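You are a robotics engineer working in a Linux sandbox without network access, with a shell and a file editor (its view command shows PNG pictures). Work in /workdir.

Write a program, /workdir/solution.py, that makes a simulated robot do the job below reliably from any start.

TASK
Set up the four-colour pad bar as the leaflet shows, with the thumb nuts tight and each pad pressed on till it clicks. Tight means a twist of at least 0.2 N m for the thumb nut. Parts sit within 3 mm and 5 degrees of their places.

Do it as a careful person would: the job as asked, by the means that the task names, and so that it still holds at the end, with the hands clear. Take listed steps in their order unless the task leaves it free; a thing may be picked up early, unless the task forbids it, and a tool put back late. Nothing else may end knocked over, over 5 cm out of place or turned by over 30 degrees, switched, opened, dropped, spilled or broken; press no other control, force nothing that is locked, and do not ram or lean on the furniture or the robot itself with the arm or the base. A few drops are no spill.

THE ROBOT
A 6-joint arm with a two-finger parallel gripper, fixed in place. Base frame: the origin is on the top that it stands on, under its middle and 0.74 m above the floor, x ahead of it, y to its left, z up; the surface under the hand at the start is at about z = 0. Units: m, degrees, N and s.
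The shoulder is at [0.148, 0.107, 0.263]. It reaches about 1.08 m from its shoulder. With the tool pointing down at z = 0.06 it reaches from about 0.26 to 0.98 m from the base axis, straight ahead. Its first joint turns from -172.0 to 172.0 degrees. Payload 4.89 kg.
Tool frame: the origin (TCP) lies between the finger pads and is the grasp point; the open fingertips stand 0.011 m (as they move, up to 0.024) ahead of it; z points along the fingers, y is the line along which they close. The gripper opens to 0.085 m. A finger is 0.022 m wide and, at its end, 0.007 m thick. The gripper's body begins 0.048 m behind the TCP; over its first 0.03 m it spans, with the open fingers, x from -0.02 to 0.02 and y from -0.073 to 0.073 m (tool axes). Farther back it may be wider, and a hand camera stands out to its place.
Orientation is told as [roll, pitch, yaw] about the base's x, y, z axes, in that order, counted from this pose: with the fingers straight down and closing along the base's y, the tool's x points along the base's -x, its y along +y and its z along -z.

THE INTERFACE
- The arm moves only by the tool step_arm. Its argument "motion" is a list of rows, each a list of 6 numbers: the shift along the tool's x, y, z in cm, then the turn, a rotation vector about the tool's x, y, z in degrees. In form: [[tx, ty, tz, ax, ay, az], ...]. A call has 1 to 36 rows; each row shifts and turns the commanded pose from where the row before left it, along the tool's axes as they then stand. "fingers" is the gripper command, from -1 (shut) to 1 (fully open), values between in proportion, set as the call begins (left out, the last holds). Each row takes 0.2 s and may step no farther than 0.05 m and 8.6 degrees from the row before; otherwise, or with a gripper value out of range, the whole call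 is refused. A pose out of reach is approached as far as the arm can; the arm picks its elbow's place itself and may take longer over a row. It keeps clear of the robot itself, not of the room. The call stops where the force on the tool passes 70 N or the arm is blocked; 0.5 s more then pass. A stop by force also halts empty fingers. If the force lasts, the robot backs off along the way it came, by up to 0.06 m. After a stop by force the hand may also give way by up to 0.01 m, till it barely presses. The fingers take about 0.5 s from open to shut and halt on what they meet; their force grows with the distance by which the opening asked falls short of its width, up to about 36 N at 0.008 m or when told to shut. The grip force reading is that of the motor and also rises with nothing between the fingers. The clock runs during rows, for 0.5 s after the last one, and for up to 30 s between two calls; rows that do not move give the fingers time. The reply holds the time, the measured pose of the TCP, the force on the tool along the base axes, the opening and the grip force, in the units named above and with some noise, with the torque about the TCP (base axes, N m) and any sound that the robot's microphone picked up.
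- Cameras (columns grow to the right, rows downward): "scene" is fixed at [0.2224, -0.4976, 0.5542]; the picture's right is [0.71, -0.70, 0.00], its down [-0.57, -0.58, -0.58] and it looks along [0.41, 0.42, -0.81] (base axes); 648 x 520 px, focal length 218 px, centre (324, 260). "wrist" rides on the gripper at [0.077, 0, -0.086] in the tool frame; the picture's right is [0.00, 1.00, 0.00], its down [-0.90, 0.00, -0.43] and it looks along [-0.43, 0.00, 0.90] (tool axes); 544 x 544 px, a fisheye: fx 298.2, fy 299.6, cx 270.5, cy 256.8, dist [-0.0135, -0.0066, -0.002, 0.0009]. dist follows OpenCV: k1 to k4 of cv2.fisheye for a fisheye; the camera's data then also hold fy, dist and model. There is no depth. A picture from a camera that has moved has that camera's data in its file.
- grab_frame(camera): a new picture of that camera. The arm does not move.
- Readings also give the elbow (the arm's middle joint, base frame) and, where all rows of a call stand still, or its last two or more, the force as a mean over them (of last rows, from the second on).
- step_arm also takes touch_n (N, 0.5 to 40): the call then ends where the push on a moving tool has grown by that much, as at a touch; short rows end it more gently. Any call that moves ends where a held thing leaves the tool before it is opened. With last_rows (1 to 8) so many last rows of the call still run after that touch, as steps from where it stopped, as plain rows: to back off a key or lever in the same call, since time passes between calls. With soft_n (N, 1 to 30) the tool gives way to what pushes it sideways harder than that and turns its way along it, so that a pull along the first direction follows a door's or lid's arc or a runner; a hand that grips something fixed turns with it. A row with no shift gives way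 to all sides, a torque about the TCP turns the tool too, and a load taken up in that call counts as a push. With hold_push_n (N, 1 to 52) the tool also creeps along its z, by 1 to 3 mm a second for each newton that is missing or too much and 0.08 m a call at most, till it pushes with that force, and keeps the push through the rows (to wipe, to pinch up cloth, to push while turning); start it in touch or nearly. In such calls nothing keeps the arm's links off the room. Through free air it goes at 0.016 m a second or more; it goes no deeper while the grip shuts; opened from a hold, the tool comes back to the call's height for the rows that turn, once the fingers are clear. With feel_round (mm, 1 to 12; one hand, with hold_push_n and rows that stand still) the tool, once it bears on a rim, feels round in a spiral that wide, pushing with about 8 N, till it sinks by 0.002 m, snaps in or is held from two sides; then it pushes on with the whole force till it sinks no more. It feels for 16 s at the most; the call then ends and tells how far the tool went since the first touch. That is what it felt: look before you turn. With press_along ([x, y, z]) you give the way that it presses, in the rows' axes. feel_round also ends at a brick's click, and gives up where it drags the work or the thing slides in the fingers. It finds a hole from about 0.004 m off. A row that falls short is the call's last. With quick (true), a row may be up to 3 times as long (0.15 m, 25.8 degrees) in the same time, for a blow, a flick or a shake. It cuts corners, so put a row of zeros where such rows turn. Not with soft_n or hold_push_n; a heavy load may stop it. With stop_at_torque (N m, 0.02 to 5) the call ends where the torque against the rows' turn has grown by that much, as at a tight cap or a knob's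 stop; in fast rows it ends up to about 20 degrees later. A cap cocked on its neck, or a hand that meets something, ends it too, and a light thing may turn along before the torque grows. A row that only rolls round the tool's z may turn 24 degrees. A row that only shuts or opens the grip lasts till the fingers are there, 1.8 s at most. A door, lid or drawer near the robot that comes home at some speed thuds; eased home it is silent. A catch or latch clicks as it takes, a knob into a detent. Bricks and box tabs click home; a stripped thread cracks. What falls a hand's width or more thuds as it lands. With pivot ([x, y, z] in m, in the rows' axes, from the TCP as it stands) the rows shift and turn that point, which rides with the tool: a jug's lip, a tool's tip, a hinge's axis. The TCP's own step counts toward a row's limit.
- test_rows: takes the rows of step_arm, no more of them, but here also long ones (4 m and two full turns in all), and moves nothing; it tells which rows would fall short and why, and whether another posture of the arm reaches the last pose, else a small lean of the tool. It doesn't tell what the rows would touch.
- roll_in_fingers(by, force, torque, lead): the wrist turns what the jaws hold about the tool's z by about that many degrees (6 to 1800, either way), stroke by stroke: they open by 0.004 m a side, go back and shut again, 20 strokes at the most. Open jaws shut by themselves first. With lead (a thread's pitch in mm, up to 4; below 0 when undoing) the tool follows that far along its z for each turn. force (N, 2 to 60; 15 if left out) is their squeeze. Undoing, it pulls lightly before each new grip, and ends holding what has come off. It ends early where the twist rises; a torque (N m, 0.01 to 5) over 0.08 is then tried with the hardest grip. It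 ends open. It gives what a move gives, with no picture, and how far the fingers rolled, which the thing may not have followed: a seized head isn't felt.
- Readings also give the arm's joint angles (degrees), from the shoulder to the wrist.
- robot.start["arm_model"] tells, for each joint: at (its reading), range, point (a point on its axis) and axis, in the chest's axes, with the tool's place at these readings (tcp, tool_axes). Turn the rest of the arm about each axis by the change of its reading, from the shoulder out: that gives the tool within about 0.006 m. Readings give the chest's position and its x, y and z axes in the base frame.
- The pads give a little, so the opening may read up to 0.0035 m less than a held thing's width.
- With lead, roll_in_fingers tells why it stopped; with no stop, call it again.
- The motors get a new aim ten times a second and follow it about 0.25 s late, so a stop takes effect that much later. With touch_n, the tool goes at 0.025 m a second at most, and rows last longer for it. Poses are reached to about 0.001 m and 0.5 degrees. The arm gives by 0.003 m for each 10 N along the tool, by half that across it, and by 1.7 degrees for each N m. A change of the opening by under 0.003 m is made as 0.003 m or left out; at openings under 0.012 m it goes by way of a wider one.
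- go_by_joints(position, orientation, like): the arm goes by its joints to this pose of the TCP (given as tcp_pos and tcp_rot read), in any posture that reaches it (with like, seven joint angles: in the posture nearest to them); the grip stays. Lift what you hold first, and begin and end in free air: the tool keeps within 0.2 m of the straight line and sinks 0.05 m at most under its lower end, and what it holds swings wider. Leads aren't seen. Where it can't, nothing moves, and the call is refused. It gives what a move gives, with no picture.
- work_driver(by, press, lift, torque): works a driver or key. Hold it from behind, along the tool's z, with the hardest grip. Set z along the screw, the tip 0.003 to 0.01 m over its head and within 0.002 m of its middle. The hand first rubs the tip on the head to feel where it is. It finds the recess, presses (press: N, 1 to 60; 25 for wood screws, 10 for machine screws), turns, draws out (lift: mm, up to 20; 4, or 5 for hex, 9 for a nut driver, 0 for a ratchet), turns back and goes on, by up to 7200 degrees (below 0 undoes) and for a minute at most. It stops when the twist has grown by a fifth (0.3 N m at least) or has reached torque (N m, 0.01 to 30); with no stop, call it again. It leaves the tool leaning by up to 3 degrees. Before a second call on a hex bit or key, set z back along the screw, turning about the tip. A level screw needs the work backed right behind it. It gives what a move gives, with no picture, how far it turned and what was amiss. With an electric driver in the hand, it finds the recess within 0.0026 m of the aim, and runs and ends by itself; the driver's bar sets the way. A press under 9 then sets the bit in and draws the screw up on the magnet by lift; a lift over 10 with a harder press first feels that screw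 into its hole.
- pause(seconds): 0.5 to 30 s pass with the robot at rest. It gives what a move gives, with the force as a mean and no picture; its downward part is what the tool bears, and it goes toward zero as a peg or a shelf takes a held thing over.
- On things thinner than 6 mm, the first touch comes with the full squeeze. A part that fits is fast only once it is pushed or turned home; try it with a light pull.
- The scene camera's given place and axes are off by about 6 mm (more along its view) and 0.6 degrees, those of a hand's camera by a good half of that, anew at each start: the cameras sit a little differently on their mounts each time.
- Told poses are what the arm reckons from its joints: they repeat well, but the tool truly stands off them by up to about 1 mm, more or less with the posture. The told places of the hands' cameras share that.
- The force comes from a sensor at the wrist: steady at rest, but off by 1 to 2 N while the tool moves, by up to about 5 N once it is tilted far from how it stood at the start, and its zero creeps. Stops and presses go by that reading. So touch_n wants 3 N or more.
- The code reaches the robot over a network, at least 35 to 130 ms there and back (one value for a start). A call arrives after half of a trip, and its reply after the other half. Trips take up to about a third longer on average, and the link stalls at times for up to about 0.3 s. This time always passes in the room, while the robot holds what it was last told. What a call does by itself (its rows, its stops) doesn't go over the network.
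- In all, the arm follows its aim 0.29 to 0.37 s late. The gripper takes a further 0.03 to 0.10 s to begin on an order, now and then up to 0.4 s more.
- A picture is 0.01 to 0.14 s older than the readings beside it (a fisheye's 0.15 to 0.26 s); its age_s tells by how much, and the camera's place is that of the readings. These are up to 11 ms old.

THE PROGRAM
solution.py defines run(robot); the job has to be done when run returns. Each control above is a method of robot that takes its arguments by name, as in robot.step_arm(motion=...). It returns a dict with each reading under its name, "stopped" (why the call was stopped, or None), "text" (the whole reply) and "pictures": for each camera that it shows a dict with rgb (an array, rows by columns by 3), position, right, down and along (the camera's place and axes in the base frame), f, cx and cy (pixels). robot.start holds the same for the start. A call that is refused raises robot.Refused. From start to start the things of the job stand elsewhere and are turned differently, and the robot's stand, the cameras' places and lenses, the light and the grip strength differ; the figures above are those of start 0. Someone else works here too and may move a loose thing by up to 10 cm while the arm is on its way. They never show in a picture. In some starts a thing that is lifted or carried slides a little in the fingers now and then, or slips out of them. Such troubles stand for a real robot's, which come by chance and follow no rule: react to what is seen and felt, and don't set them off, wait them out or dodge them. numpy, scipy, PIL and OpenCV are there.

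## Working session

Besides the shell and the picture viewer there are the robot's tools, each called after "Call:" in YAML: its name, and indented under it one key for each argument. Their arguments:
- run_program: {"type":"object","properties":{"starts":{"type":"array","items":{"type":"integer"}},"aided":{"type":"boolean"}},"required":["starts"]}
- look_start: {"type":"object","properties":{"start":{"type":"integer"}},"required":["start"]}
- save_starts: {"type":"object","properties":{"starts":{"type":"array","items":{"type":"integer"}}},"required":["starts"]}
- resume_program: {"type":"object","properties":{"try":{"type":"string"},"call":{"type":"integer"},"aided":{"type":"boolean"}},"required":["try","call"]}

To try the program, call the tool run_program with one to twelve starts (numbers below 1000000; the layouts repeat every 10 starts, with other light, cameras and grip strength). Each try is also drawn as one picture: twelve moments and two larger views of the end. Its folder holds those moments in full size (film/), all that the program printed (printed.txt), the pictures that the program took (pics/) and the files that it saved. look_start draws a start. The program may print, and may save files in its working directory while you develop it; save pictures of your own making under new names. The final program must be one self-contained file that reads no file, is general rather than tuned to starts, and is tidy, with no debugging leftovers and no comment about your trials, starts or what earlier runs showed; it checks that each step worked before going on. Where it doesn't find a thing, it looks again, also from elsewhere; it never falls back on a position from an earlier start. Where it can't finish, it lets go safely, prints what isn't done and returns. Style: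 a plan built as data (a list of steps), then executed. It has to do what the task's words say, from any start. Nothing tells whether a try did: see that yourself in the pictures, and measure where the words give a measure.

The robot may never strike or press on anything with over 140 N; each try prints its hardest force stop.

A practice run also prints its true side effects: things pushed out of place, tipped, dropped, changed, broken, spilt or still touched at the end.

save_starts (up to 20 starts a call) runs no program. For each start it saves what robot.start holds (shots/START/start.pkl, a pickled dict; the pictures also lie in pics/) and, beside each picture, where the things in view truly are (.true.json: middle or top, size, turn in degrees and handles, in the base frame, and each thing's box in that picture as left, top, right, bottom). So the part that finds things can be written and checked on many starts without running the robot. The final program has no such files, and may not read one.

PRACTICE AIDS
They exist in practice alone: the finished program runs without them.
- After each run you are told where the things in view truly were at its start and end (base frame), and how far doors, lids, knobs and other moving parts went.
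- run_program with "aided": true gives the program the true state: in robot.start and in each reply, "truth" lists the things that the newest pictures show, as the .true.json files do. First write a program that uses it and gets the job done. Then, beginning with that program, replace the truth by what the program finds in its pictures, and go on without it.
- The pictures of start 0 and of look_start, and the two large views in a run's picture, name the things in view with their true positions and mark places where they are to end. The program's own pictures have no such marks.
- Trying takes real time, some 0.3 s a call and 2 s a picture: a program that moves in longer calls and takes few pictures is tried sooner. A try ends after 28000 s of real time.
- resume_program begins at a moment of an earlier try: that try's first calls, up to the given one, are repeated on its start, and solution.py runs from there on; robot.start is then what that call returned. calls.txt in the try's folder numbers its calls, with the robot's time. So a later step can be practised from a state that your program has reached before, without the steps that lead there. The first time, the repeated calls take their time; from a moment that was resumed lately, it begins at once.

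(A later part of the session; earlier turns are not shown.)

```bash
cd /workdir && cat src/f_arm.py src/g_bench.py
```

```text
# ---------------------------------------------------------------- the arm

SHOULDER = np.array([0.06, 0.0, 0.263])
SIDE_OFFSET, KNUCKLE_OFFSET, WRIST_BACK = 0.134, 0.100, 0.242
MOST_STRETCH, MOST_SPIN, LEAST_RADIUS = 0.803, 166.0, 0.27
FULL_OPENING = 0.085
STILL = [0.0] * 6
Posture = namedtuple("Posture", "spin stretch radius wrist knuckle side")


class Setback(Exception):
    """Something did not go as it should, so that the step has to be tried afresh."""


def pointing_down(position, facing):
    """The tool's pose with the fingers straight down and the camera toward a heading."""
    return shift(*position) @ turn(z=facing) @ turn(x=180)


def raised(pose, height):
    return shift(z=height) @ pose


def unspun(position, along):
    """The tool's pose with the last joint at zero, and the direction of the elbow's axis."""
    wrist = position - WRIST_BACK * along - SHOULDER
    side = toward(heading(wrist) + 90 - np.degrees(np.arcsin(min(SIDE_OFFSET / norm(wrist[:2]), 1))))
    inward = np.cross(side, along)
    inward /= norm(inward)
    pose = shift(*position)
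    pose[:3, :3] = np.array([inward, np.cross(along, inward), along]).T
    return pose, side


def posture(tool):
    """How the arm stands when the tool is at a pose."""
    zero, side = unspun(tool[:3, 3], tool[:3, 2])
    wrist, knuckle = apply(zero, [[0, 0, -WRIST_BACK], [KNUCKLE_OFFSET, 0, -WRIST_BACK]])
    spin = heading(zero[:3, :3].T @ tool[:3, 0])
    return Posture(spin, norm(knuckle - SIDE_OFFSET * side - SHOULDER), apart(wrist, SHOULDER), wrist, knuckle, side)


def in_reach(tool):
    stand = posture(tool)
    return abs(stand.spin) < MOST_SPIN and stand.stretch < MOST_STRETCH and stand.radius > LEAST_RADIUS


def within_reach(tool):
    """The nearest pose that the arm reaches, along the line from its base and about the tool's axis."""
    outward = toward(heading(tool[:3, 3] - SHOULDER))
    for _ in range(100):
        stand = posture(tool)
        if stand.radius > LEAST_RADIUS + 0.04 and stand.stretch < MOST_STRETCH - 0.005:
            break
        tool = shift(*outward * (0.01 if stand.radius < 0.5 else -0.01)) @ tool
    return tool @ turn(z=np.clip(stand.spin, 2 - MOST_SPIN, MOST_SPIN - 2) - stand.spin)


def way(start, goal, step=0.035, swing=7.0):
    """Poses from start to goal, evenly and gently, round the arm's base and without winding up its last joint."""
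    spins = posture(start).spin, posture(goal).spin
    rotation = turn_between(start, goal)
    direct = abs(spins[1] - spins[0]) < 45 and norm(rotation) < 45
    keep_off = min(apart(start[:3, 3], SHOULDER), apart(goal[:3, 3], SHOULDER), 0.4)

    def pose_at(share):
        position = (1 - share) * start[:3, 3] + share * goal[:3, 3]
        position += toward(heading(position - SHOULDER)) * max(keep_off - apart(position, SHOULDER), 0)
        if direct:
            return placed(start @ turn(*rotation * share), position)
        along = (1 - share) * start[:3, 2] + share * goal[:3, 2]
        return unspun(position, along / norm(along))[0] @ turn(z=(1 - share) * spins[0] + share * spins[1])

    shares = np.linspace(0, 1, 2 if apart(start[:3, 3], goal[:3, 3]) < 0.03 and direct else 25)
    poses = [pose_at(share) for share in shares]
    efforts = [max(norm(a[:3, 3] - b[:3, 3]) / step, norm(turn_between(a, b)) / swing) + 1e-9 for a, b in zip(poses, poses[1:])]
    count = int(np.ceil(sum(efforts)))
    paces = np.cumsum([0.5] + [1.0] * (count - 1) + [0.5] if count > 1 else [1.0])
    return [pose_at(share) for share in np.interp(paces * sum(efforts) / paces[-1], np.cumsum([0] + efforts), shares)]


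def way_through(start, goals):
    return [pose for a, b in zip([start, *goals], goals) for pose in way(a, b)]


def rows_along(start, poses):
    return [[*(100 * (inv(a) @ b)[:3, 3]).tolist(), *turn_between(a, b).tolist()] for a, b in zip([start] + poses, poses)]


class Arm:
    """The robot's controls in terms of poses."""

    def __init__(self, robot):
        self.robot, self.heard = robot, ""
        self.take(robot.start)
        self.pose, self.landings = self.reading, 0

    def take(self, reply):
        """Notes a reply's readings and gives the reason for which the call stopped, if it did."""
        self.reply, self.gap = reply, reply["finger_gap"]
        self.reading = shift(*reply["tcp_pos"])
        self.reading[:3, :3] = Rotation.from_euler("xyz", reply["tcp_rot"], degrees=True).as_matrix()
        self.reading = self.reading @ turn(y=180)
        self.force = np.array(reply.get("mean force", reply["wrist_force"]))
        self.heard += " ".join(line for line in reply["text"].splitlines() if line.startswith("heard"))
        return reply.get("stopped")

    def follow(self, poses, **options):
        """Runs through poses, in as many calls as it takes, and tells why it stopped, if it did.

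        The arm lands a little beside its aim each time, so the aim is reckoned from the readings of several moves.
        """
        rows, stop = rows_along(self.pose, poses) + [STILL] * 2, None
        for first in range(0, len(rows), 36):
            stop = self.take(self.robot.step_arm(motion=rows[first:first + 36], **options))
            trace(self, options)
            if stop:
                break
        aim = poses[-1]
        if stop or "hold_push_n" in options:
            aim, self.landings = raised(aim, self.reading[2, 3] - aim[2, 3]), 0
        off, swing = (inv(aim) @ self.reading)[:3, 3], turn_between(aim, self.reading)
        note("agree", off * 1000, swing) if norm(off) > 0.0015 or norm(swing) > 0.8 else None
        self.landings = 0 if norm(off) > 0.0015 or norm(swing) > 0.8 else min(self.landings + 1, 4)
        self.pose = aim @ shift(*off / (self.landings + 1)) @ turn(*swing / (self.landings + 1))
        return stop

    def go(self, *goals, **options):
        """Moves freely through some poses."""
        stop = self.follow(way_through(self.pose, goals), **options)
        miss = norm((self.pose - goals[-1])[:3, 3])
        if stop or miss > 0.01:
            raise Setback(stop or f"a move fell short by {miss:.3f} m")
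        if miss > 0.001:
            self.follow(way(self.pose, goals[-1]))

    def feel_down(self, height, force, step=0.004):
        """Lowers the tool by a height unless it meets something first; tells how much of the height is left."""
        goal = raised(self.pose, -height)
        self.follow(way(self.pose, goal, step), touch_n=force)
        return self.pose[2, 3] - goal[2, 3]

    def press(self, force, poses, **options):
        """Runs through poses while the tool pushes downward."""
        return self.follow(poses, hold_push_n=force, press_along=(-self.pose[2, :3]).tolist(), **options)

    def fingers(self, opening):
        self.follow([self.pose], fingers=finger_command(opening))

    def roll(self, **options):
        stop = self.take(self.robot.roll_in_fingers(**options))
        trace(self, {})
        self.pose, self.landings = self.reading, 0
        return stop

    def can_go(self, *goals):
        """Whether the arm gets through some poses without meeting the robot or the end of a joint."""
        poses = way_through(self.pose, goals)
        some = poses[::-(len(poses) // 36 + 1)][::-1]
        return "would fall short" not in self.robot.test_rows(motion=rows_along(self.pose, some))["text"]

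    def view(self, mount):
        return View(self.robot.grab_frame(camera="wrist")["pictures"]["wrist"], mount, self.gap)


def finger_command(opening):
    return float(np.clip(2 * opening / FULL_OPENING - 1, -1, 1))


@lru_cache
def hand_model(millimetres):
    """For an opening: points on the fingers and on the rest of the hand, and the whole as a shape."""
    solids = hand_solids(millimetres / 1000) + [box(0.075, 0.06, -0.13, -0.07, 0.0675), rod(0.046, -0.19, -0.08, n=8)]
    fingers = np.vstack([surface(solid, 0.004) for solid in solids[:2]])
    return fingers, np.vstack([surface(solid, 0.015) for solid in solids[2:]]), Shape("hand", solids)


def clearance(tool, opening, things, load=None):
    """How near the hand, the wrist and a load (a thing in the tool's frame) come to some things and the table."""
    fingers, rest, hand = hand_model(round(1000 * opening))
    stand = posture(tool)
    joints = np.array([stand.wrist, stand.knuckle, stand.knuckle + 0.03 * stand.side, stand.knuckle - SIDE_OFFSET * stand.side])
    rest = apply(tool, rest)
    points = np.vstack([apply(tool, fingers), rest])
    if load:
        points = np.vstack([points, apply(tool @ load.pose, load.shape.skin)])
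    gaps = [0.05, rest[:, 2].min() - 0.003, joints[:, 2].min() - 0.07]
    for thing in things:
        if apart(thing.middle, tool[:3, 3]) < thing.shape.radius + 0.15 + 0.3 * norm(tool[:2, 2]):
            gaps.append(thing.distance(points))
        gaps.append(thing.distance(joints, 0.12) - 0.07)
        if thing.shape is BAR:
            gaps.append(Thing(hand, tool).distance(apply(thing.pose, BAR_TIPS)) - 0.004)
    return min(gaps)


# ---------------------------------------------------------------- what is known of the table

SURVEY_HEIGHT, TRAVEL_HEIGHT, TABLE_CELL = 0.33, 0.09, 0.005
MOUNT_FREEDOM = (0.004,) * 3 + (0.5,) * 3


class Bench:
    """The things on the table, as the hand's camera has seen them."""

    def __init__(self, arm):
        self.arm, self.mount = arm, CAMERA_MOUNT
        self.bar = self.places = self.table = self.last_seen = None
        self.fixtures = [Thing(PEDESTAL, np.eye(4))]
        self.loose, self.fitted, self.stations = [], {}, {}

    def things(self, but=None):
        return [thing for thing in self.fixtures + self.loose + list(self.fitted.values()) if thing is not but]

    def known(self, but=None):
        """The things that may be masked in a picture."""
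        return [thing for thing in self.things(but) if thing.shape not in (PEDESTAL, WALL)]

    def view(self):
        return self.arm.view(self.mount)

    def route(self, goal, load=None, opening=0.0, beyond=()):
        """Stops on a way up, across and down to a pose, as low as is safe and if need be by way of the bar, or None.

        The arm must also be able to go on through the poses beyond.
        """
        start, gap, things = self.arm.pose, max(self.arm.gap, opening), self.things()
        lowest = max(start[2, 3], goal[2, 3], TRAVEL_HEIGHT if apart(start[:3, 3], goal[:3, 3]) > 0.03 else 0)
        margin = np.clip(min(clearance(pose, gap, things, load) for pose in (start, goal)) - 0.002, 0.002, 0.015)
        for detour in ([], [self.bar.middle[:2]]) if self.bar else ([],):
            for height in np.arange(lowest, max(lowest, SURVEY_HEIGHT) + 0.01, 0.03):
                up, over = (raised(pose, height - pose[2, 3]) for pose in (start, goal))
                stops = [up, *(unspun(np.array([*place, height]), -UP)[0] for place in detour), over]
                stops = [within_reach(pose) if height > 0.2 else pose for pose in stops]
                if all(clearance(pose, gap, things, load) > margin for pose in way_through(stops[0], stops[1:])):
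                    stops = [pose for pose, before in zip(stops, [start] + stops) if differ(pose, before) and differ(pose, goal)] + [goal]
                    if self.arm.can_go(*stops, *beyond):
                        return stops
                    break
        return None

    def travel(self, goal, load=None, opening=None):
        stops = self.route(goal, load, opening or 0.0)
        if not stops:
            raise Setback("there is no free way for the arm")
        self.arm.go(*stops, **({} if opening is None else {"fingers": finger_command(opening)}))

    def look_down(self, position, facing):
        """A picture from a place, or from as near to it as the arm can get."""
        instead = self.bar.middle + 0.2 * UP if self.bar else self.arm.pose[:3, 3]
        for share in (0, 0.2, 0.4, 0.7, 1):
            goal = within_reach(pointing_down((1 - share) * np.array(position) + share * instead, facing))
            stops = self.route(goal, opening=FULL_OPENING)
            if stops:
                self.arm.go(*stops, fingers=finger_command(FULL_OPENING))
                break
        return self.view()

    def look_along_bar(self, places, height):
        """Pictures from places in the bar's frame, out with the camera toward its back and home with it toward its front."""
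        back = heading(self.bar.pose[:, 1])
        return [self.look_down(apply(self.bar.pose, [x, y, height]), back + side)
                for side, order in ((0, 1), (180, -1)) for x, y in places(side)[::order]]

    def overview(self):
        return self.look_along_bar(lambda side: [(x, -0.06) for x in (-0.27, 0, 0.27)], SURVEY_HEIGHT)

    def find_bar(self):
        """Finds the bar in the start's pictures or else from round about, and checks it from above."""
        def candidates():
            yield find_bar(View(self.arm.robot.start["pictures"]["scene"]))
            yield find_bar(self.look_down([*self.arm.pose[:2, 3], SURVEY_HEIGHT], heading(self.arm.pose[:, 0])))
            for bearing in (0, -50, -100, -150, 50, 100, 150):
                yield find_bar(self.look_down(SHOULDER * [1, 1, 0] + 0.55 * toward(bearing) + UP * SURVEY_HEIGHT, bearing + 180))

        for bar in filter(None, candidates()):
            if 0.25 < apart(bar.middle, SHOULDER) < 1.0:
                view = self.look_down([*bar.middle[:2], SURVEY_HEIGHT], heading(SHOULDER - bar.middle))
                bar = find_bar(view)
                bar, marks = facing_front([view], bar) if bar else (None, 0)
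                note("bar marks", marks)
                if marks > 0.12:
                    return bar
        raise Setback("the bar was not found")

    def calibrate(self, views, things, reaches):
        """Finds how the camera truly sits on the hand."""
        things, support = fit_all(views, things, reaches=reaches, mount_freedom=MOUNT_FREEDOM)
        self.mount = inv(views[0].tool) @ views[0].pose
        note("mount", (self.mount - CAMERA_MOUNT)[:3, 3] * 1000, turn_between(CAMERA_MOUNT, self.mount), np.array(support))
        return things

    def survey(self):
        """Finds the bar, the leaflet, the free table and the parts, and measures the camera and the studs."""
        self.bar = self.find_bar()
        views = self.overview()
        spacers = [next(chain(*(sightings(view, shape, [self.bar]) for view in views)), None) for shape in SPACERS.values()]
        self.calibrate(views, [*filter(None, spacers)], (8, 6, 3, 2))
        self.bar, _ = facing_front(views, fit(views, self.bar, (6, 3, 2))[0])
        self.fixtures = [self.fixtures[0], Thing(WALL, self.bar.pose), self.bar, *filter(None, [find_leaflet(views, self.bar)])]
        self.loose = find_parts(views, KIT, self.known())
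        self.map_table(views)

        stations = [station_frame(colour)[0, 3] for colour in COLOURS]
        close = self.look_along_bar(lambda side: [(x, 0.02 if side else -0.04) for x in stations], 0.13)
        plates = [part for part in self.loose if part.shape.is_plate]
        target = min(plates, key=lambda part: abs(apart(part.middle, SHOULDER) - 0.55) + (part.shape is HOLDER), default=self.bar)
        near = [self.look_down(target.middle + UP * height, heading(SHOULDER - target.middle) + angle)
                for angle, height in ((-135, 0.12), (-45, 0.17), (45, 0.12), (135, 0.17))]
        studs, _ = fit(close, Thing(STUDS, self.bar.pose), reaches=(6, 4, 2))
        studs, *fits = self.calibrate(close + near + views, [studs] + plates, (4, 3, 2, 2))
        for part, better in zip([self.bar] + plates, [studs] + fits):
            part.pose = better.pose
        for k, colour in enumerate(COLOURS):
            local, support = fit([close[k], close[-1 - k]], studs, freedom=(0.001, 0.001, 0, 0, 0, 0), reaches=(2, 2))
            note(colour, "station", (inv(studs.pose) @ local.pose)[:2, 3] * 1000, support)
            self.stations[colour] = local.pose @ station_frame(colour)

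    def map_table(self, views):
        """For each place, how far it lies inside the table that is bare but for the bar and the parts."""
        self.places = grid(self.bar.middle, 0.8, TABLE_CELL)
        votes = sum(sample((view.colours["table"] - 0.6) * view.without(self.known()), view.project(self.places)) for view in views)
        bare = cv2.medianBlur((votes > 0).astype(np.uint8), 5)
        for thing in [self.bar] + self.loose:
            outline = cv2.convexHull(self.cells(thing.corners).round().astype(np.int32))
            cv2.polylines(cv2.fillConvexPoly(bare, outline, 1), [outline], True, 1, 7)
        self.table = cv2.distanceTransform(bare, cv2.DIST_L2, 5) * TABLE_CELL

    def cells(self, points):
        return (np.atleast_2d(points) - self.places[0, 0])[:, :2] / TABLE_CELL

    def inside_table(self, points):
        return sample(self.table, self.cells(points))

    def missing(self):
        """How many parts of each shape are not accounted for."""
        counts = {shape: count - sum(thing.shape is shape for thing in self.things()) for shape, count in KIT.items()}
        return {shape: count for shape, count in counts.items() if count > 0}

    def refit(self, view, part):
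        """The best fit of a part to a picture, where it is thought to be or up to a centimetre off, and its support."""
        others = self.known(part)
        near, wide = fit([view], part, (4, 2, 2), others=others), fit([view], part, others=others)
        return wide if wide[1] > near[1] - 0.02 else near

    def update(self, view, chief=None):
        """Checks the loose parts that a picture shows well, above all the chief one, and finds those that have moved."""
        for part in list(self.loose):
            free = view.without([thing for thing in self.known(part) if apart(thing.middle, part.middle) < 0.09])
            slant = apart(part.middle, view.eye) / view.eye[2]
            in_view = slant < 0.9 and in_sight(view, part, view.open) > 0.9 and in_sight(view, part, free) > 0.7
            if part is chief or in_view and not hidden(view.eye, part.corners, self.known(part)).any():
                better, support = self.refit(view, part)
                alike = likeness(view, better, free)
                if part is chief:
                    note("look", part.shape.name, (better.middle - part.middle) * 1000, support, alike)
                if support > 0.4 and alike > 0.75 or support > 0.75 and filled(view, better) > 0.9:
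                    part.pose = (right_way_round([view], better) if part is chief and part.shape.is_plate else better).pose
                elif part is chief or likeness(view, part, free) < 0.4:
                    note("gone", part.shape.name, part.middle, support, alike)
                    self.loose.remove(part)
                    self.last_seen = part.middle
        self.loose += find_parts([view], self.missing(), self.known())

    def parts(self, shape):
        """The loose parts of a shape; looks for them if none is known, first where one was last seen."""
        def searches():
            near, self.last_seen = self.last_seen, None
            if near is not None:
                yield [self.look_down([*near[:2], 0.25], heading(SHOULDER - near) + angle) for angle in (-80, 80)]
            yield self.overview()
            yield self.look_along_bar(lambda side: [(x, -0.17 if side else 0.03) for x in (-0.4, -0.2, 0, 0.2, 0.4)], 0.24)

        looks = searches()
        while not any(part.shape is shape for part in self.loose):
            views = next(looks, None)
            if views is None:
                raise Setback(f"no {shape.name} was found")
            self.loose += find_parts(views, self.missing(), self.known())
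        return [part for part in self.loose if part.shape is shape]
```

```bash
cd /workdir && cat src/h_handle.py
```

```text
# ---------------------------------------------------------------- ways to take a part

Grip = namedtuple("Grip", "tool opening frame cost")  # frame: level under the part when that is set down
FINGER_HALF, LEAST_CLEARANCE, SQUEEZE = 0.011, 0.0015, 0.012
SLANTS = (0, 10, -10, 20, -20, 30, -28, 40, 50)
RIGHTING_SLANTS, RIGHTING_LEAN = (75, 70, 80), 14


def is_lying(part):
    return lean(part.pose) > 45


def finger_pose(frame, width, spot, floor, tilt):
    """The tool pose that pinches a spot at some height over a level frame, with the fingers just clear of a floor.

    The camera is toward the frame's x, and a tilt above zero raises it.
    """
    sine, cosine = abs(np.sin(np.radians(tilt))), np.cos(np.radians(tilt))
    inset = min((spot - floor) / (sine + cosine), FINGER_HALF)
    aside = (FINGER_HALF - inset) * min(abs(tilt) / 45, 1)
    depth = (spot - floor - (FINGER_HALF - aside) * sine) / cosine
    return frame @ shift(z=spot) @ turn(x=180) @ turn(y=tilt) @ shift(np.sign(tilt) * aside, 0, depth - tip_reach(width))


def strain(tool):
    """How much a pose is to be avoided for being near the end of the arm's range."""
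    stand = posture(tool)
    return abs(stand.spin) / 400 + 30 * max(stand.stretch - 0.77, 0) + 20 * max(0.33 - stand.radius, 0)


def grips(part, tilts=(0,), slides=(0, 0.012, -0.012), righting=False):
    """The ways to take a part, the best first: with the tool tilted and, on a plate, slid from its middle."""
    shape, frame = part.shape, part.pose
    facings, floors, spot = (0, 180), (0.0015,), 0.007
    if shape.is_plate:
        floors = (0.0015, 0.0075) if shape.height > 0.01 else floors
    elif not is_lying(part):
        facings, floors = range(0, 360, 15), (NUT_COLLAR,) if shape is NUT else floors
    elif not righting:
        foot = apply(part.pose, [0, 0, PAD_FOOT / 2])
        frame, floors, spot = shift(*foot[:2]) @ turn(z=heading(part.pose[:, 2])), (0.01,), foot[2]
    found = []
    for facing, slide, floor, tilt in product(facings, slides if shape.is_plate else (0,), floors, tilts):
        tool = finger_pose(frame @ shift(slide) @ turn(z=facing), shape.width, max(spot, floor + 0.004), floor, tilt)
        if tool[2, 2] < -0.3 and in_reach(tool):
            level = frame @ turn(z=facing) @ shift(PAD_RADIUS) @ turn(y=-RIGHTING_LEAN) @ shift(-PAD_RADIUS) if righting else frame
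            cost = abs(tilt - tilts[0]) / 15 + 60 * abs(slide) + 200 * floor + 0.5 * (shape.is_plate and facing > 0) + strain(tool)
            found += [Grip(tool, shape.width + 0.016, level, cost), Grip(tool, shape.width + 0.007, level, cost + 1)]
    return sorted(found, key=lambda grip: grip.cost)


def presses(plate_part):
    """The ways to set the shut fingertips on the middle of a plate, the best first."""
    top = apply(plate_part.pose, [0, 0, plate_part.shape.height])
    found = []
    for bearing, tilt, spin in product(range(0, 360, 20), (0, 15, 25, 35, 45, 55, 62), (90, -90)):
        tool = turn(z=heading(top - SHOULDER) + bearing) @ turn(y=-tilt) @ turn(z=spin) @ turn(x=180)
        tips = apply(tool, hand_model(0)[0])
        tool = placed(tool, top - tips[tips[:, 2] < tips[:, 2].min() + 1e-4].mean(0))
        if in_reach(tool):
            found.append(Grip(tool, 0.0, plate_part.pose, tilt / 15 + strain(tool)))
    return sorted(found, key=lambda grip: grip.cost)


def clear_grips(part, candidates, things):
    """Those grips that keep clear of other things; those with room and an open view of the part are moved forward."""
    waiting = []
    for grip in candidates:
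        while waiting and waiting[0].cost <= grip.cost:
            yield waiting.pop(0)
        room = clearance(grip.tool, grip.opening, things)
        if room > LEAST_CLEARANCE:
            unseen = hidden(apply(grip.tool, CAMERA_MOUNT[:3, 3]), part.corners, things).mean()
            waiting.append(grip._replace(cost=grip.cost + 300 * max(0.008 - room, 0) + 5 * unseen))
            waiting.sort(key=lambda other: other.cost)
    yield from waiting


def hover(tool, part):
    return raised(tool, part.corners[:, 2].max() + 0.035)


def room_around(part, things):
    """How near a part comes to other things."""
    skin = apply(part.pose, part.shape.skin)
    return min([0.05] + [thing.distance(skin) for thing in things
                         if apart(thing.middle, part.middle) < thing.shape.radius + part.shape.radius + 0.05])


def at_rest(part):
    """A part as it settles when it is let go on the table."""
    if part.shape.kind == "pad" and is_lying(part):
        return Thing(part.shape, shift(*part.pose[:2, 3], LYING_AXIS) @ turn(z=heading(part.pose[:, 2])) @ turn(y=LYING_LEAN))
    return Thing(part.shape, shift(*part.pose[:2, 3]) @ turn(z=heading(part.pose[:, 0])))


def awkwardness(part):
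    return abs(apart(part.middle, SHOULDER) - 0.58)


# ---------------------------------------------------------------- taking and moving parts

class Handler:
    """Picks, carries and sets down loose parts."""

    def __init__(self, arm, bench):
        self.arm, self.bench = arm, bench
        self.load = None  # the held part, in the tool's frame
        self.footing = None  # the frame, in the load's own, that is to lie on the table if it is set down
        self.sighted = None  # where the picture taken at the grip put it, and how well it fitted
        self.spoilt = []  # tool poses at which the fingers met something

    def feasible(self, part, candidates):
        """Those grips that are clear and that the arm can get to, the best first."""
        fresh = [grip for grip in candidates if all(differ(grip.tool, tool, 0.005, 8) for tool in self.spoilt)]
        tried = []
        for grip in clear_grips(part, fresh, self.bench.things(part)):
            if all(differ(grip.tool, tool, 0.03, 8) for tool in tried):
                tried.append(grip.tool)
                if self.bench.route(hover(grip.tool, part), None, grip.opening, [grip.tool]):
                    yield grip

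    def choose(self, part, candidates):
        return next(self.feasible(part, candidates), None)

    def approach(self, part, grip):
        """Looks at a part from just above and gives the tool's pose for the grip, as the part now lies."""
        bench, on_part, tool = self.bench, inv(part.pose) @ grip.tool, grip.tool
        for _ in range(3):
            aim = tool
            bench.travel(hover(aim, part), opening=grip.opening)
            view = bench.view()
            bench.update(view, part)
            keep_picture(view, [part], "look" if part in bench.loose else "gone")
            tool = part.pose @ on_part
            if part not in bench.loose or norm(turn_between(aim, tool)) > 30:
                raise Setback(f"the {part.shape.name} does not lie as it was thought to")
            if clearance(tool, grip.opening, bench.things(part)) < LEAST_CLEARANCE / 3 or not in_reach(tool):
                raise Setback(f"the way to the {part.shape.name} is not clear")
            if not differ(tool, aim, 0.008, 10):
                break
        return tool

    def pick(self, part, grip):
        """Takes a part, measures how it sits in the fingers and lifts it a little."""
        arm, bench, shape = self.arm, self.bench, part.shape
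        self.footing = inv(part.pose) @ grip.frame
        tool = self.approach(part, grip)
        height = part.corners[:, 2].max() + 0.008
        arm.go(raised(tool, height))
        if arm.feel_down(height, 5) > 0.002:
            self.spoilt.append(tool)
            raise Setback(f"the fingers met something on the way to the {shape.name}")
        arm.fingers(shape.width - SQUEEZE)
        view = bench.view()
        seen, support = bench.refit(view, part)
        keep_picture(view, [seen], "grip")
        note("gripped", (inv(view.tool) @ seen.pose - inv(tool) @ part.pose)[:3, 3] * 1000, support, likeness(view, seen, view.open), arm.gap)
        if is_lying(part):  # the silicone gives, so that its outline is no guide
            seen, support = part, likeness(view, part, view.open)
        if not self.holds(shape) or support < 0.45:
            arm.fingers(grip.opening)
            raise Setback(f"the fingers did not shut on the {shape.name} as they should")
        bench.loose.remove(part)
        self.load = Thing(shape, inv(view.tool) @ seen.pose)
        self.sighted = self.sight(view, self.load.pose)
        arm.go(raised(arm.pose, 0.02))

    def holds(self, shape):
        return -(0.009 if shape.kind == "pad" else 0.0045) < self.arm.gap - shape.width < 0.002

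    def sight(self, view, guess, sideways=0.0):
        """The pose in the tool's frame, near a guess, that fits a picture of the held part best, and how well.

        A part slides downward and turns about the line on which the fingers close; seldom does it go sideways.
        """
        shape = self.load.shape
        freedom = (sideways, 0.0003, 0.005, 0, 0.5 if shape is NUT else 5, 0)
        seen, support = fit([view], Thing(shape, view.tool @ guess), (5, 3, 2, 2), freedom=freedom, axes=view.tool)
        return inv(view.tool) @ seen.pose, support

    def check_load(self):
        """Measures how far the held part has slid in the fingers and takes that into account; tells whether it has."""
        load, (before, support_before) = self.load, self.sighted
        if not self.holds(load.shape):
            raise Setback(f"the {load.shape.name} has slipped out")
        view = self.bench.view()
        pose, support = self.sight(view, before)
        if support < 0.85 * support_before:
            guesses = [nudge(before, (0, 0, z, 0, pitch, 0)) for z, pitch in product((0, 0.004, 0.008, 0.013, 0.018), (0, -7, 7))]
            pose, support = max([(pose, support + 0.05), *(self.sight(view, guess) for guess in guesses)], key=lambda pair: pair[1])
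            pose, support = max([(pose, support + 0.1), self.sight(view, pose, 0.005)], key=lambda pair: pair[1])
        keep_picture(view, [Thing(load.shape, view.tool @ pose)], "hand")
        note("in hand", (pose - before)[:3, 3] * 1000, turn_between(before, pose), support, support_before, self.arm.gap)
        slid = differ(pose, before, 0.001, 1.0) and support > 0.6 * support_before
        if slid:
            note("SLID")
            load.pose, self.sighted = pose @ inv(before) @ load.pose, (pose, support_before)
        return slid

    def release(self):
        """Opens the fingers a little; gives the part as it was left."""
        part = Thing(self.load.shape, self.arm.pose @ self.load.pose)
        self.load = None
        self.arm.fingers(part.shape.width + 0.012)
        return part

    def draw_up(self, part):
        self.arm.go(raised(self.arm.pose, np.ptp(part.corners[:, 2]) + 0.035))

    def free_spots(self, near):
        """Roomy places on the table that the arm reaches with ease, well apart and the nearest first."""
        bench, given = self.bench, []
        spots = bench.places[::4, ::4].reshape(-1, 3)
        spots = spots[(abs(norm((spots - SHOULDER)[:, :2], axis=1) - 0.6) < 0.2) & (bench.inside_table(spots).ravel() > 0.07)]
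        for room, spot in product((0.07, 0.052), sorted(spots, key=lambda spot: apart(spot, near))):
            if all(apart(spot, other) > 0.05 for other in given):
                if min(thing.distance([spot + 0.003 * UP], 0.1) for thing in bench.things()) > room:
                    given.append(spot)
                    yield spot

    def restings(self):
        """Tool poses that set the load down on a free spot."""
        bench, load, level = self.bench, self.load, self.load.pose @ self.footing
        for spot in islice(self.free_spots(self.arm.pose[:3, 3]), 20):
            tools = sorted(filter(in_reach, (shift(*spot) @ turn(z=angle) @ inv(level) for angle in range(0, 360, 20))), key=strain)
            clear = (tool for tool in tools if clearance(tool, load.shape.width + 0.012, bench.things(), load) > 0.008)
            yield from islice((tool for tool in islice(clear, 3) if bench.route(raised(tool, 0.065), load, beyond=(tool,))), 1)

    def set_down(self):
        """Puts the load on a free spot of the table."""
        arm, bench = self.arm, self.bench
        for tool in islice(self.restings(), 3):
            bench.travel(raised(tool, 0.065), self.load)
            if 0.001 < arm.feel_down(0.075, 4) < 0.04:
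                bench.loose.append(at_rest(self.release()))
                return self.draw_up(bench.loose[-1])
            arm.go(raised(tool, 0.065))
        raise Setback(f"there is no room to put the {self.load.shape.name} down")

    def relocate(self, part, righting=False):
        """Carries a part to a free spot, standing it up on the way if asked; tells whether there was a way."""
        slides = (0, 0.012, -0.012, 0.024, -0.024)
        grip = self.choose(part, grips(part, RIGHTING_SLANTS if righting else SLANTS, slides, righting))
        if not grip:
            return False
        note("RELOCATE", part.shape.name, part.middle, righting, "tilt", lean(grip.tool), grip.cost)
        self.pick(part, grip)
        self.set_down()
        return True

    def drag_ways(self, part):
        """Straight ways over the table on which a plate gets to where it is easy to grip, the best first.

        The arm is sure to be free toward the bar, so a way that ends in that quarter is worth some more length.
        """
        bench, things, ways = self.bench, self.bench.things(part), []
        room, inside = room_around(part, things), min(bench.inside_table(part.middle) - 0.005, 0.06)
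        for angle in range(0, 360, 15):
            for length in np.arange(0.01, 0.32, 0.01):
                moved = Thing(part.shape, shift(*toward(angle) * length) @ part.pose)
                if room_around(moved, things) < min(room - 0.0003, 0.008) or bench.inside_table(moved.middle) < inside:
                    break
                if awkwardness(moved) < 0.27 and any(clearance(grip.tool, grip.opening, things) > 0.008 for grip in grips(moved, slides=(0,))):
                    aside = max(abs(wrap(heading(moved.middle - SHOULDER) - heading(bench.bar.middle - SHOULDER))) - 25, 0)
                    ways.append((length + 0.02 * aside, toward(angle) * length))
                    if not aside:
                        break
        return [move for _, move in sorted(ways, key=lambda pair: pair[0])]

    def plan_drag(self, part):
        """A way to press on a plate and a move that suit each other, or None."""
        bench, things, moves = self.bench, self.bench.things(part), self.drag_ways(part)[:12]
        for press in islice(self.feasible(part, presses(part)), 20 if moves else 0):
            for move in moves:
                path = [shift(*move * share) @ press.tool for share in np.linspace(0.2, 1, 5)]
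                if all(in_reach(tool) and clearance(tool, 0, things) > 0.004 for tool in path):
                    if bench.route(hover(press.tool, part), beyond=[press.tool, path[-1], raised(path[-1], 0.05)]):
                        return press, move
        return None

    def drag(self, part):
        """Draws a plate over the table under the fingertips; tells whether there was a way."""
        arm, plan = self.arm, self.plan_drag(part)
        if not plan:
            return False
        press, move = plan
        note("DRAG", part.shape.name, part.middle, move, "tilt", lean(press.tool))
        arm.go(raised(self.approach(part, press), 0.015))
        if abs(arm.feel_down(0.025, 4) - 0.01) > 0.005:
            raise Setback(f"the fingertips did not come to rest on the {part.shape.name}")
        start = arm.pose
        arm.press(8, [start] * 3 + way(start, shift(*move) @ start, 0.012))
        part.pose = shift(*(arm.pose - start)[:2, 3]) @ part.pose
        arm.go(raised(arm.pose, 0.05))
        return True

    def bring_in(self, part):
        """Gets a part a step nearer to where it can be gripped from straight above; tells whether there was a way."""
        if is_lying(part):
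            return self.relocate(part, righting=True) or self.relocate(part)
        return self.relocate(part) or part.shape.is_plate and self.drag(part)

    def obtain(self, shape, suits):
        """Takes a part of some shape from straight above, in a grip that suits."""
        bench = self.bench
        for _ in range(6):
            parts = sorted(bench.parts(shape), key=awkwardness)
            choices = [(self.choose(part, [grip for grip in grips(part) if suits(part, grip)]), part) for part in parts if not is_lying(part)]
            choices = [choice for choice in choices if choice[0]]
            if choices:
                grip, part = min(choices, key=lambda choice: choice[0].cost + apart(choice[1].middle, bench.bar.middle))
                return self.pick(part, grip)
            neighbours = [other for other in bench.loose if other is not parts[0] and room_around(other, parts[:1]) < 0.03]
            if not any(map(self.bring_in, parts)) and not any(map(self.relocate, neighbours)):
                break
        raise Setback(f"there is no way to grip the {shape.name}")
```

```bash
cd /workdir && cat src/i_mount.py src/z_run.py src/x_debug.py
```

```text
# ---------------------------------------------------------------- putting parts on the bar

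# seat: the part's pose on its carrier, which is the station unless a shape is named.
# entry and rest: the heights over its seat at which it meets its stud or peg and at which it lies when let go.
Step = namedtuple("Step", "shape colour carrier seat entry rest fasten")
NUT_TORQUE, LEAST_TORQUE, THREAD_START, PAD_CATCH = 0.3, 0.23, 0.0073, 0.0015
OFFSETS = [0.0005 * k ** 0.5 * toward(137.5 * k) for k in (0, *range(21))]  # an even spiral
SWINGS = (0, 0.8, -0.8, 1.6, -1.6, 0, 2.4, -2.4)


class Fitter:
    """Carries out the steps of the plan."""

    def __init__(self, arm, bench):
        self.arm, self.bench, self.handler = arm, bench, Handler(arm, bench)

    def carry_out(self, step):
        """Does what is left to do of a step and checks the outcome."""
        if (step.shape, step.colour) in self.bench.fitted:
            self.inspect(step)
        else:
            self.set_on(step)
        if step.fasten:
            step.fasten(self, step)
        if self.inspect(step) > 0.0025:
            raise Setback(f"the {step.shape.name} is not down on its seat")

    def seat(self, step):
        return (self.bench.fitted[step.carrier, step.colour].pose if step.carrier else self.bench.stations[step.colour]) @ step.seat

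    def over(self, step, height):
        """The tool with its open fingertips at a height over a seat, closing across the holder, with the wrist at ease."""
        seat = self.seat(step)
        position = apply(seat, [0, 0, height + tip_reach(step.shape.width)])
        return min((pointing_down(position, heading(seat[:, 0]) + angle) for angle in (0, 180)), key=strain)

    def set_on(self, step):
        """Takes a step's part, carries it over its place and lets it down on its stud or peg."""
        bench, handler, seat = self.bench, self.handler, self.seat(step)
        handler.obtain(step.shape, lambda part, grip: not step.shape.is_plate or in_reach(seat @ inv(part.pose) @ grip.tool))
        if not step.shape.is_plate:
            seat = seat @ turn(z=heading(self.over(step, 0)[:, 0]) - heading((seat @ inv(handler.load.pose))[:, 0]))
        bench.travel(raised(seat @ inv(handler.load.pose), step.entry + 0.025), handler.load)
        self.arm.heard = ""
        self.lower(step, seat)
        bench.fitted[step.shape, step.colour] = handler.release()

    def lower(self, step, seat):
        """Lowers the load till it comes to rest, feeling for the stud or peg and then, by turning a plate, for the pin."""
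        arm, handler = self.arm, self.handler
        offsets, swings = cycle(OFFSETS), cycle(SWINGS)
        offset, swing, left = next(offsets), 0, step.entry + 0.021
        for _ in range(len(OFFSETS) + 4):
            aim = shift(*offset) @ seat @ shift(STUD_X) @ turn(z=swing) @ shift(-STUD_X)
            arm.go(raised(aim @ inv(handler.load.pose), left + 0.004))
            if handler.check_load():
                arm.go(raised(aim @ inv(handler.load.pose), left + 0.004))
            entered = left < step.entry - 0.004
            left = arm.feel_down((arm.pose @ handler.load.pose - aim)[2, 3] + 0.003, 8 if entered else 4) - 0.003
            note("left", left * 1000, "of", step.entry * 1000, "off", (arm.reading @ handler.load.pose - seat)[:2, 3] * 1000, swing, arm.force)
            if not handler.holds(step.shape):
                raise Setback(f"the {step.shape.name} has slipped out")
            if left < step.rest + 0.0015:
                return
            if left > step.entry + 0.007:
                break
            if step.shape.is_plate and left < step.entry - 0.008:
                swing = next(swings)
            else:
                offset = next(offsets)
        raise Setback(f"the {step.shape.name} does not go on")

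    def inspect(self, step):
        """Looks at a part on the bar and tells how far it stands above its seat. Notes how the holder under it lies."""
        arm, bench, shape, seat = self.arm, self.bench, step.shape, self.seat(step)
        part, above = bench.fitted[shape, step.colour], self.over(step, shape.height + 0.035)
        if apart(arm.pose[:3, 3], above[:3, 3]) < 0.03:
            above = placed(arm.pose, [*arm.pose[:2, 3], above[2, 3]])
        bench.travel(above, opening=shape.width + 0.016)
        view, others = bench.view(), bench.known(part)
        fits = (fit([view], Thing(shape, raised(seat, height)), (4, 3, 2, 2), others=others, freedom=(0.0001, 0.0003, 0.005, 0, 0, 1))
                for height in (0, 0.004, 0.008))
        seen, support = max(fits, key=lambda pair: pair[1])
        keep_picture(view, [seen], "set")
        note("inspect", (inv(seat) @ seen.pose)[:3, 3] * 1000, support, filled(view, seen))
        if support < 0.45 or filled(view, seen) < 0.7:
            del bench.fitted[shape, step.colour]
            bench.last_seen = seat[:3, 3]
            raise Setback(f"the {shape.name} is not in its place")
        part.pose = seat
        if shape is NUT:
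            holder = bench.fitted[HOLDER, step.colour]
            holder.pose = fit([view], holder, (6, 4, 2, 2), others=bench.known(holder))[0].pose
            note("holder", (inv(bench.stations[step.colour]) @ holder.pose)[:2, 3] * 1000, turn_between(bench.stations[step.colour], holder.pose))
        return seen.pose[2, 3] - seat[2, 3]

    def tighten(self, step):
        """Runs a nut down its thread till the twist is reached. The fingertips are kept clear of the holder."""
        arm, opening = self.arm, NUT_WIDTH + 0.012
        start = placed(self.over(step, 0), self.bench.fitted[NUT, step.colour].pose[:3, 3])
        start[2, 3] = self.over(step, 0.0065)[2, 3]
        for _ in range(5):
            arm.go(start, fingers=finger_command(opening))
            stop = arm.roll(by=900, lead=THREAD_MM, torque=NUT_TORQUE)
            note("sank", (start - arm.pose)[2, 3] * 1000, arm.reply.get("fingers rolled"), stop)
            if stop:
                twist = re.search(r"about ([\d.]+) N m", stop)
                if "torque asked for" in stop or twist and float(twist[1]) >= LEAST_TORQUE:
                    return
                break
        raise Setback("the nut does not get tight")

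    def press_home(self, step):
        """Presses on a pad's crown with the shut fingers until it clicks."""
        arm, pad_on = self.arm, self.bench.fitted[step.shape, step.colour]
        crown = placed(self.over(step, 0), apply(pad_on.pose, [0, 0, step.shape.height + tip_reach(0)]))
        arm.go(raised(arm.pose, crown[2, 3] + 0.012 - arm.pose[2, 3]))
        arm.go(raised(crown, 0.006), fingers=finger_command(0))
        for force in (28, 38):
            if "snap" not in arm.heard:
                arm.feel_down(0.03, force, 0.0012)
                note("pushed", force, (arm.pose - crown)[2, 3] * 1000, arm.heard)
        arm.go(raised(crown, 0.02))
        if "snap" not in arm.heard:
            raise Setback(f"the {step.shape.name} has not clicked")

    def free_hand(self):
        """Leaves the hand empty and above the parts, whatever it was last doing."""
        arm, bench, handler = self.arm, self.bench, self.handler
        if handler.load and not handler.holds(handler.load.shape):
            handler.load, bench.last_seen = None, arm.pose[:3, 3]
        if not handler.load and arm.reply["grasp_force"] > 3 and arm.gap > 0.004:
            arm.fingers(arm.gap + 0.012)
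        if arm.pose[2, 3] < 0.12:
            arm.follow(way(arm.pose, raised(arm.pose, min(0.12 - arm.pose[2, 3], 0.06))))
        if handler.load:
            handler.set_down()


# ---------------------------------------------------------------- the plan

def holder_top(colour):
    return SPACER_HEIGHT[colour] + HOLDER_HEIGHT


PLAN = [
    *(Step(SPACERS[c], c, None, shift(), holder_top(c) + STUD_OVER_HOLDER, 0, None) for c in COLOURS),
    *(Step(HOLDER, c, None, shift(z=SPACER_HEIGHT[c]), HOLDER_HEIGHT + STUD_OVER_HOLDER, 0, None) for c in COLOURS),
    *(Step(NUT, c, None, shift(STUD_X, 0, holder_top(c)), STUD_OVER_HOLDER, THREAD_START, Fitter.tighten) for c in COLOURS),
    *(Step(PADS[c], c, HOLDER, shift(PEG_X, 0, HOLDER_HEIGHT), PEG_HEIGHT, PAD_CATCH, Fitter.press_home) for c in COLOURS),
]
ATTEMPTS = 6


def run(robot):
    arm = Arm(robot)
    bench = Bench(arm)
    fitter = Fitter(arm, bench)
    bench.survey()
    note([p.shape.name for p in bench.loose])
    for number, step in enumerate(PLAN):
        dump_state(bench, number)
        for attempt in range(ATTEMPTS):
            note("==", step.shape.name, step.colour, arm.reply["t"])
            try:
                if attempt:
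                    fitter.free_hand()
                fitter.carry_out(step)
                break
            except Setback as setback:
                note("SETBACK", setback)
        else:
            print("NOT DONE", step.shape.name, step.colour)
            break
    keep_picture(bench.look_down(bench.bar.middle + UP * 0.2, heading(bench.bar.pose[:, 1]) + 180), bench.fitted.values(), "end")


import pickle
np.set_printoptions(precision=2, suppress=True, linewidth=200)
COUNTER = [0]
def log(*a):
    with open("log.txt", "a") as f: print(*a, file=f)
def note(*a):
    log("  .", *[round(float(x), 3) if isinstance(x, (float, np.floating)) else x for x in a])
def trace(arm, options):
    r = arm.reply; COUNTER[0] += 1
    known = ('t','tcp_pos','tcp_rot','wrist_force','torque','finger_gap','grasp_force','joint angles','elbow','chest position','chest axes',"joints allow a turn about the tool's z of",'mean force','force stops so far','stops so far')
    extra = [('TOUCH' if 'changed by as much' in x else x[:300]) for x in r['text'].split('\n') if x.split(':')[0] not in known and x.strip()]
    if extra or set(options) - {'fingers', 'touch_n'}:
        log(f"    t{r['t']:.0f}", r['tcp_pos'], 'F', arm.force, 'T', r['torque'], 'gap', r['finger_gap'], r['grasp_force'], {k: v for k, v in options.items() if k != 'press_along'}, *extra)
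def keep_picture(view, things, name):
    im = cv2.resize(view.rgb.astype(np.uint8)[:, :, ::-1], None, fx=2, fy=2, interpolation=cv2.INTER_CUBIC)
    for t in things:
        for pts, ways, o, w in model_edges(view, t):
            for u in view.project(apply(t.pose, pts)): cv2.circle(im, tuple(np.round(((u + .5) * 2 - .5) * 8).astype(int).tolist()), 6, (0, 0, 255) if o else (255, 0, 255), -1, shift=3)
    cv2.imwrite(f"k{COUNTER[0]:03d}_{name}.jpg", im)
    pickle.dump((dict(rgb=view.rgb.astype(np.uint8), pose=view.pose, tool=view.tool, open=view.open), [(t.shape.name, t.pose) for t in things]), open(f"k{COUNTER[0]:03d}_{name}.pkl", "wb"))

def dump_state(bench, name):
    pack = lambda t: (t.shape.name, t.pose)
    pickle.dump(dict(mount=bench.mount, places=bench.places[0, 0], table=bench.table.astype(np.float16), stations=bench.stations, fixtures=[pack(t) for t in bench.fixtures],
                     loose=[pack(t) for t in bench.loose], fitted={(k[0].name, k[1]): pack(t) for k, t in bench.fitted.items()}, t=bench.arm.reply["t"]), open(f"state_{name}.pkl", "wb"))

BUDGET = [0]
_can_go = Arm.can_go
def can_go(self, *goals):
    BUDGET[0] += 1
    if BUDGET[0] > 1500: raise SystemExit("too many tests")
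    return _can_go(self, *goals)
Arm.can_go = can_go
```

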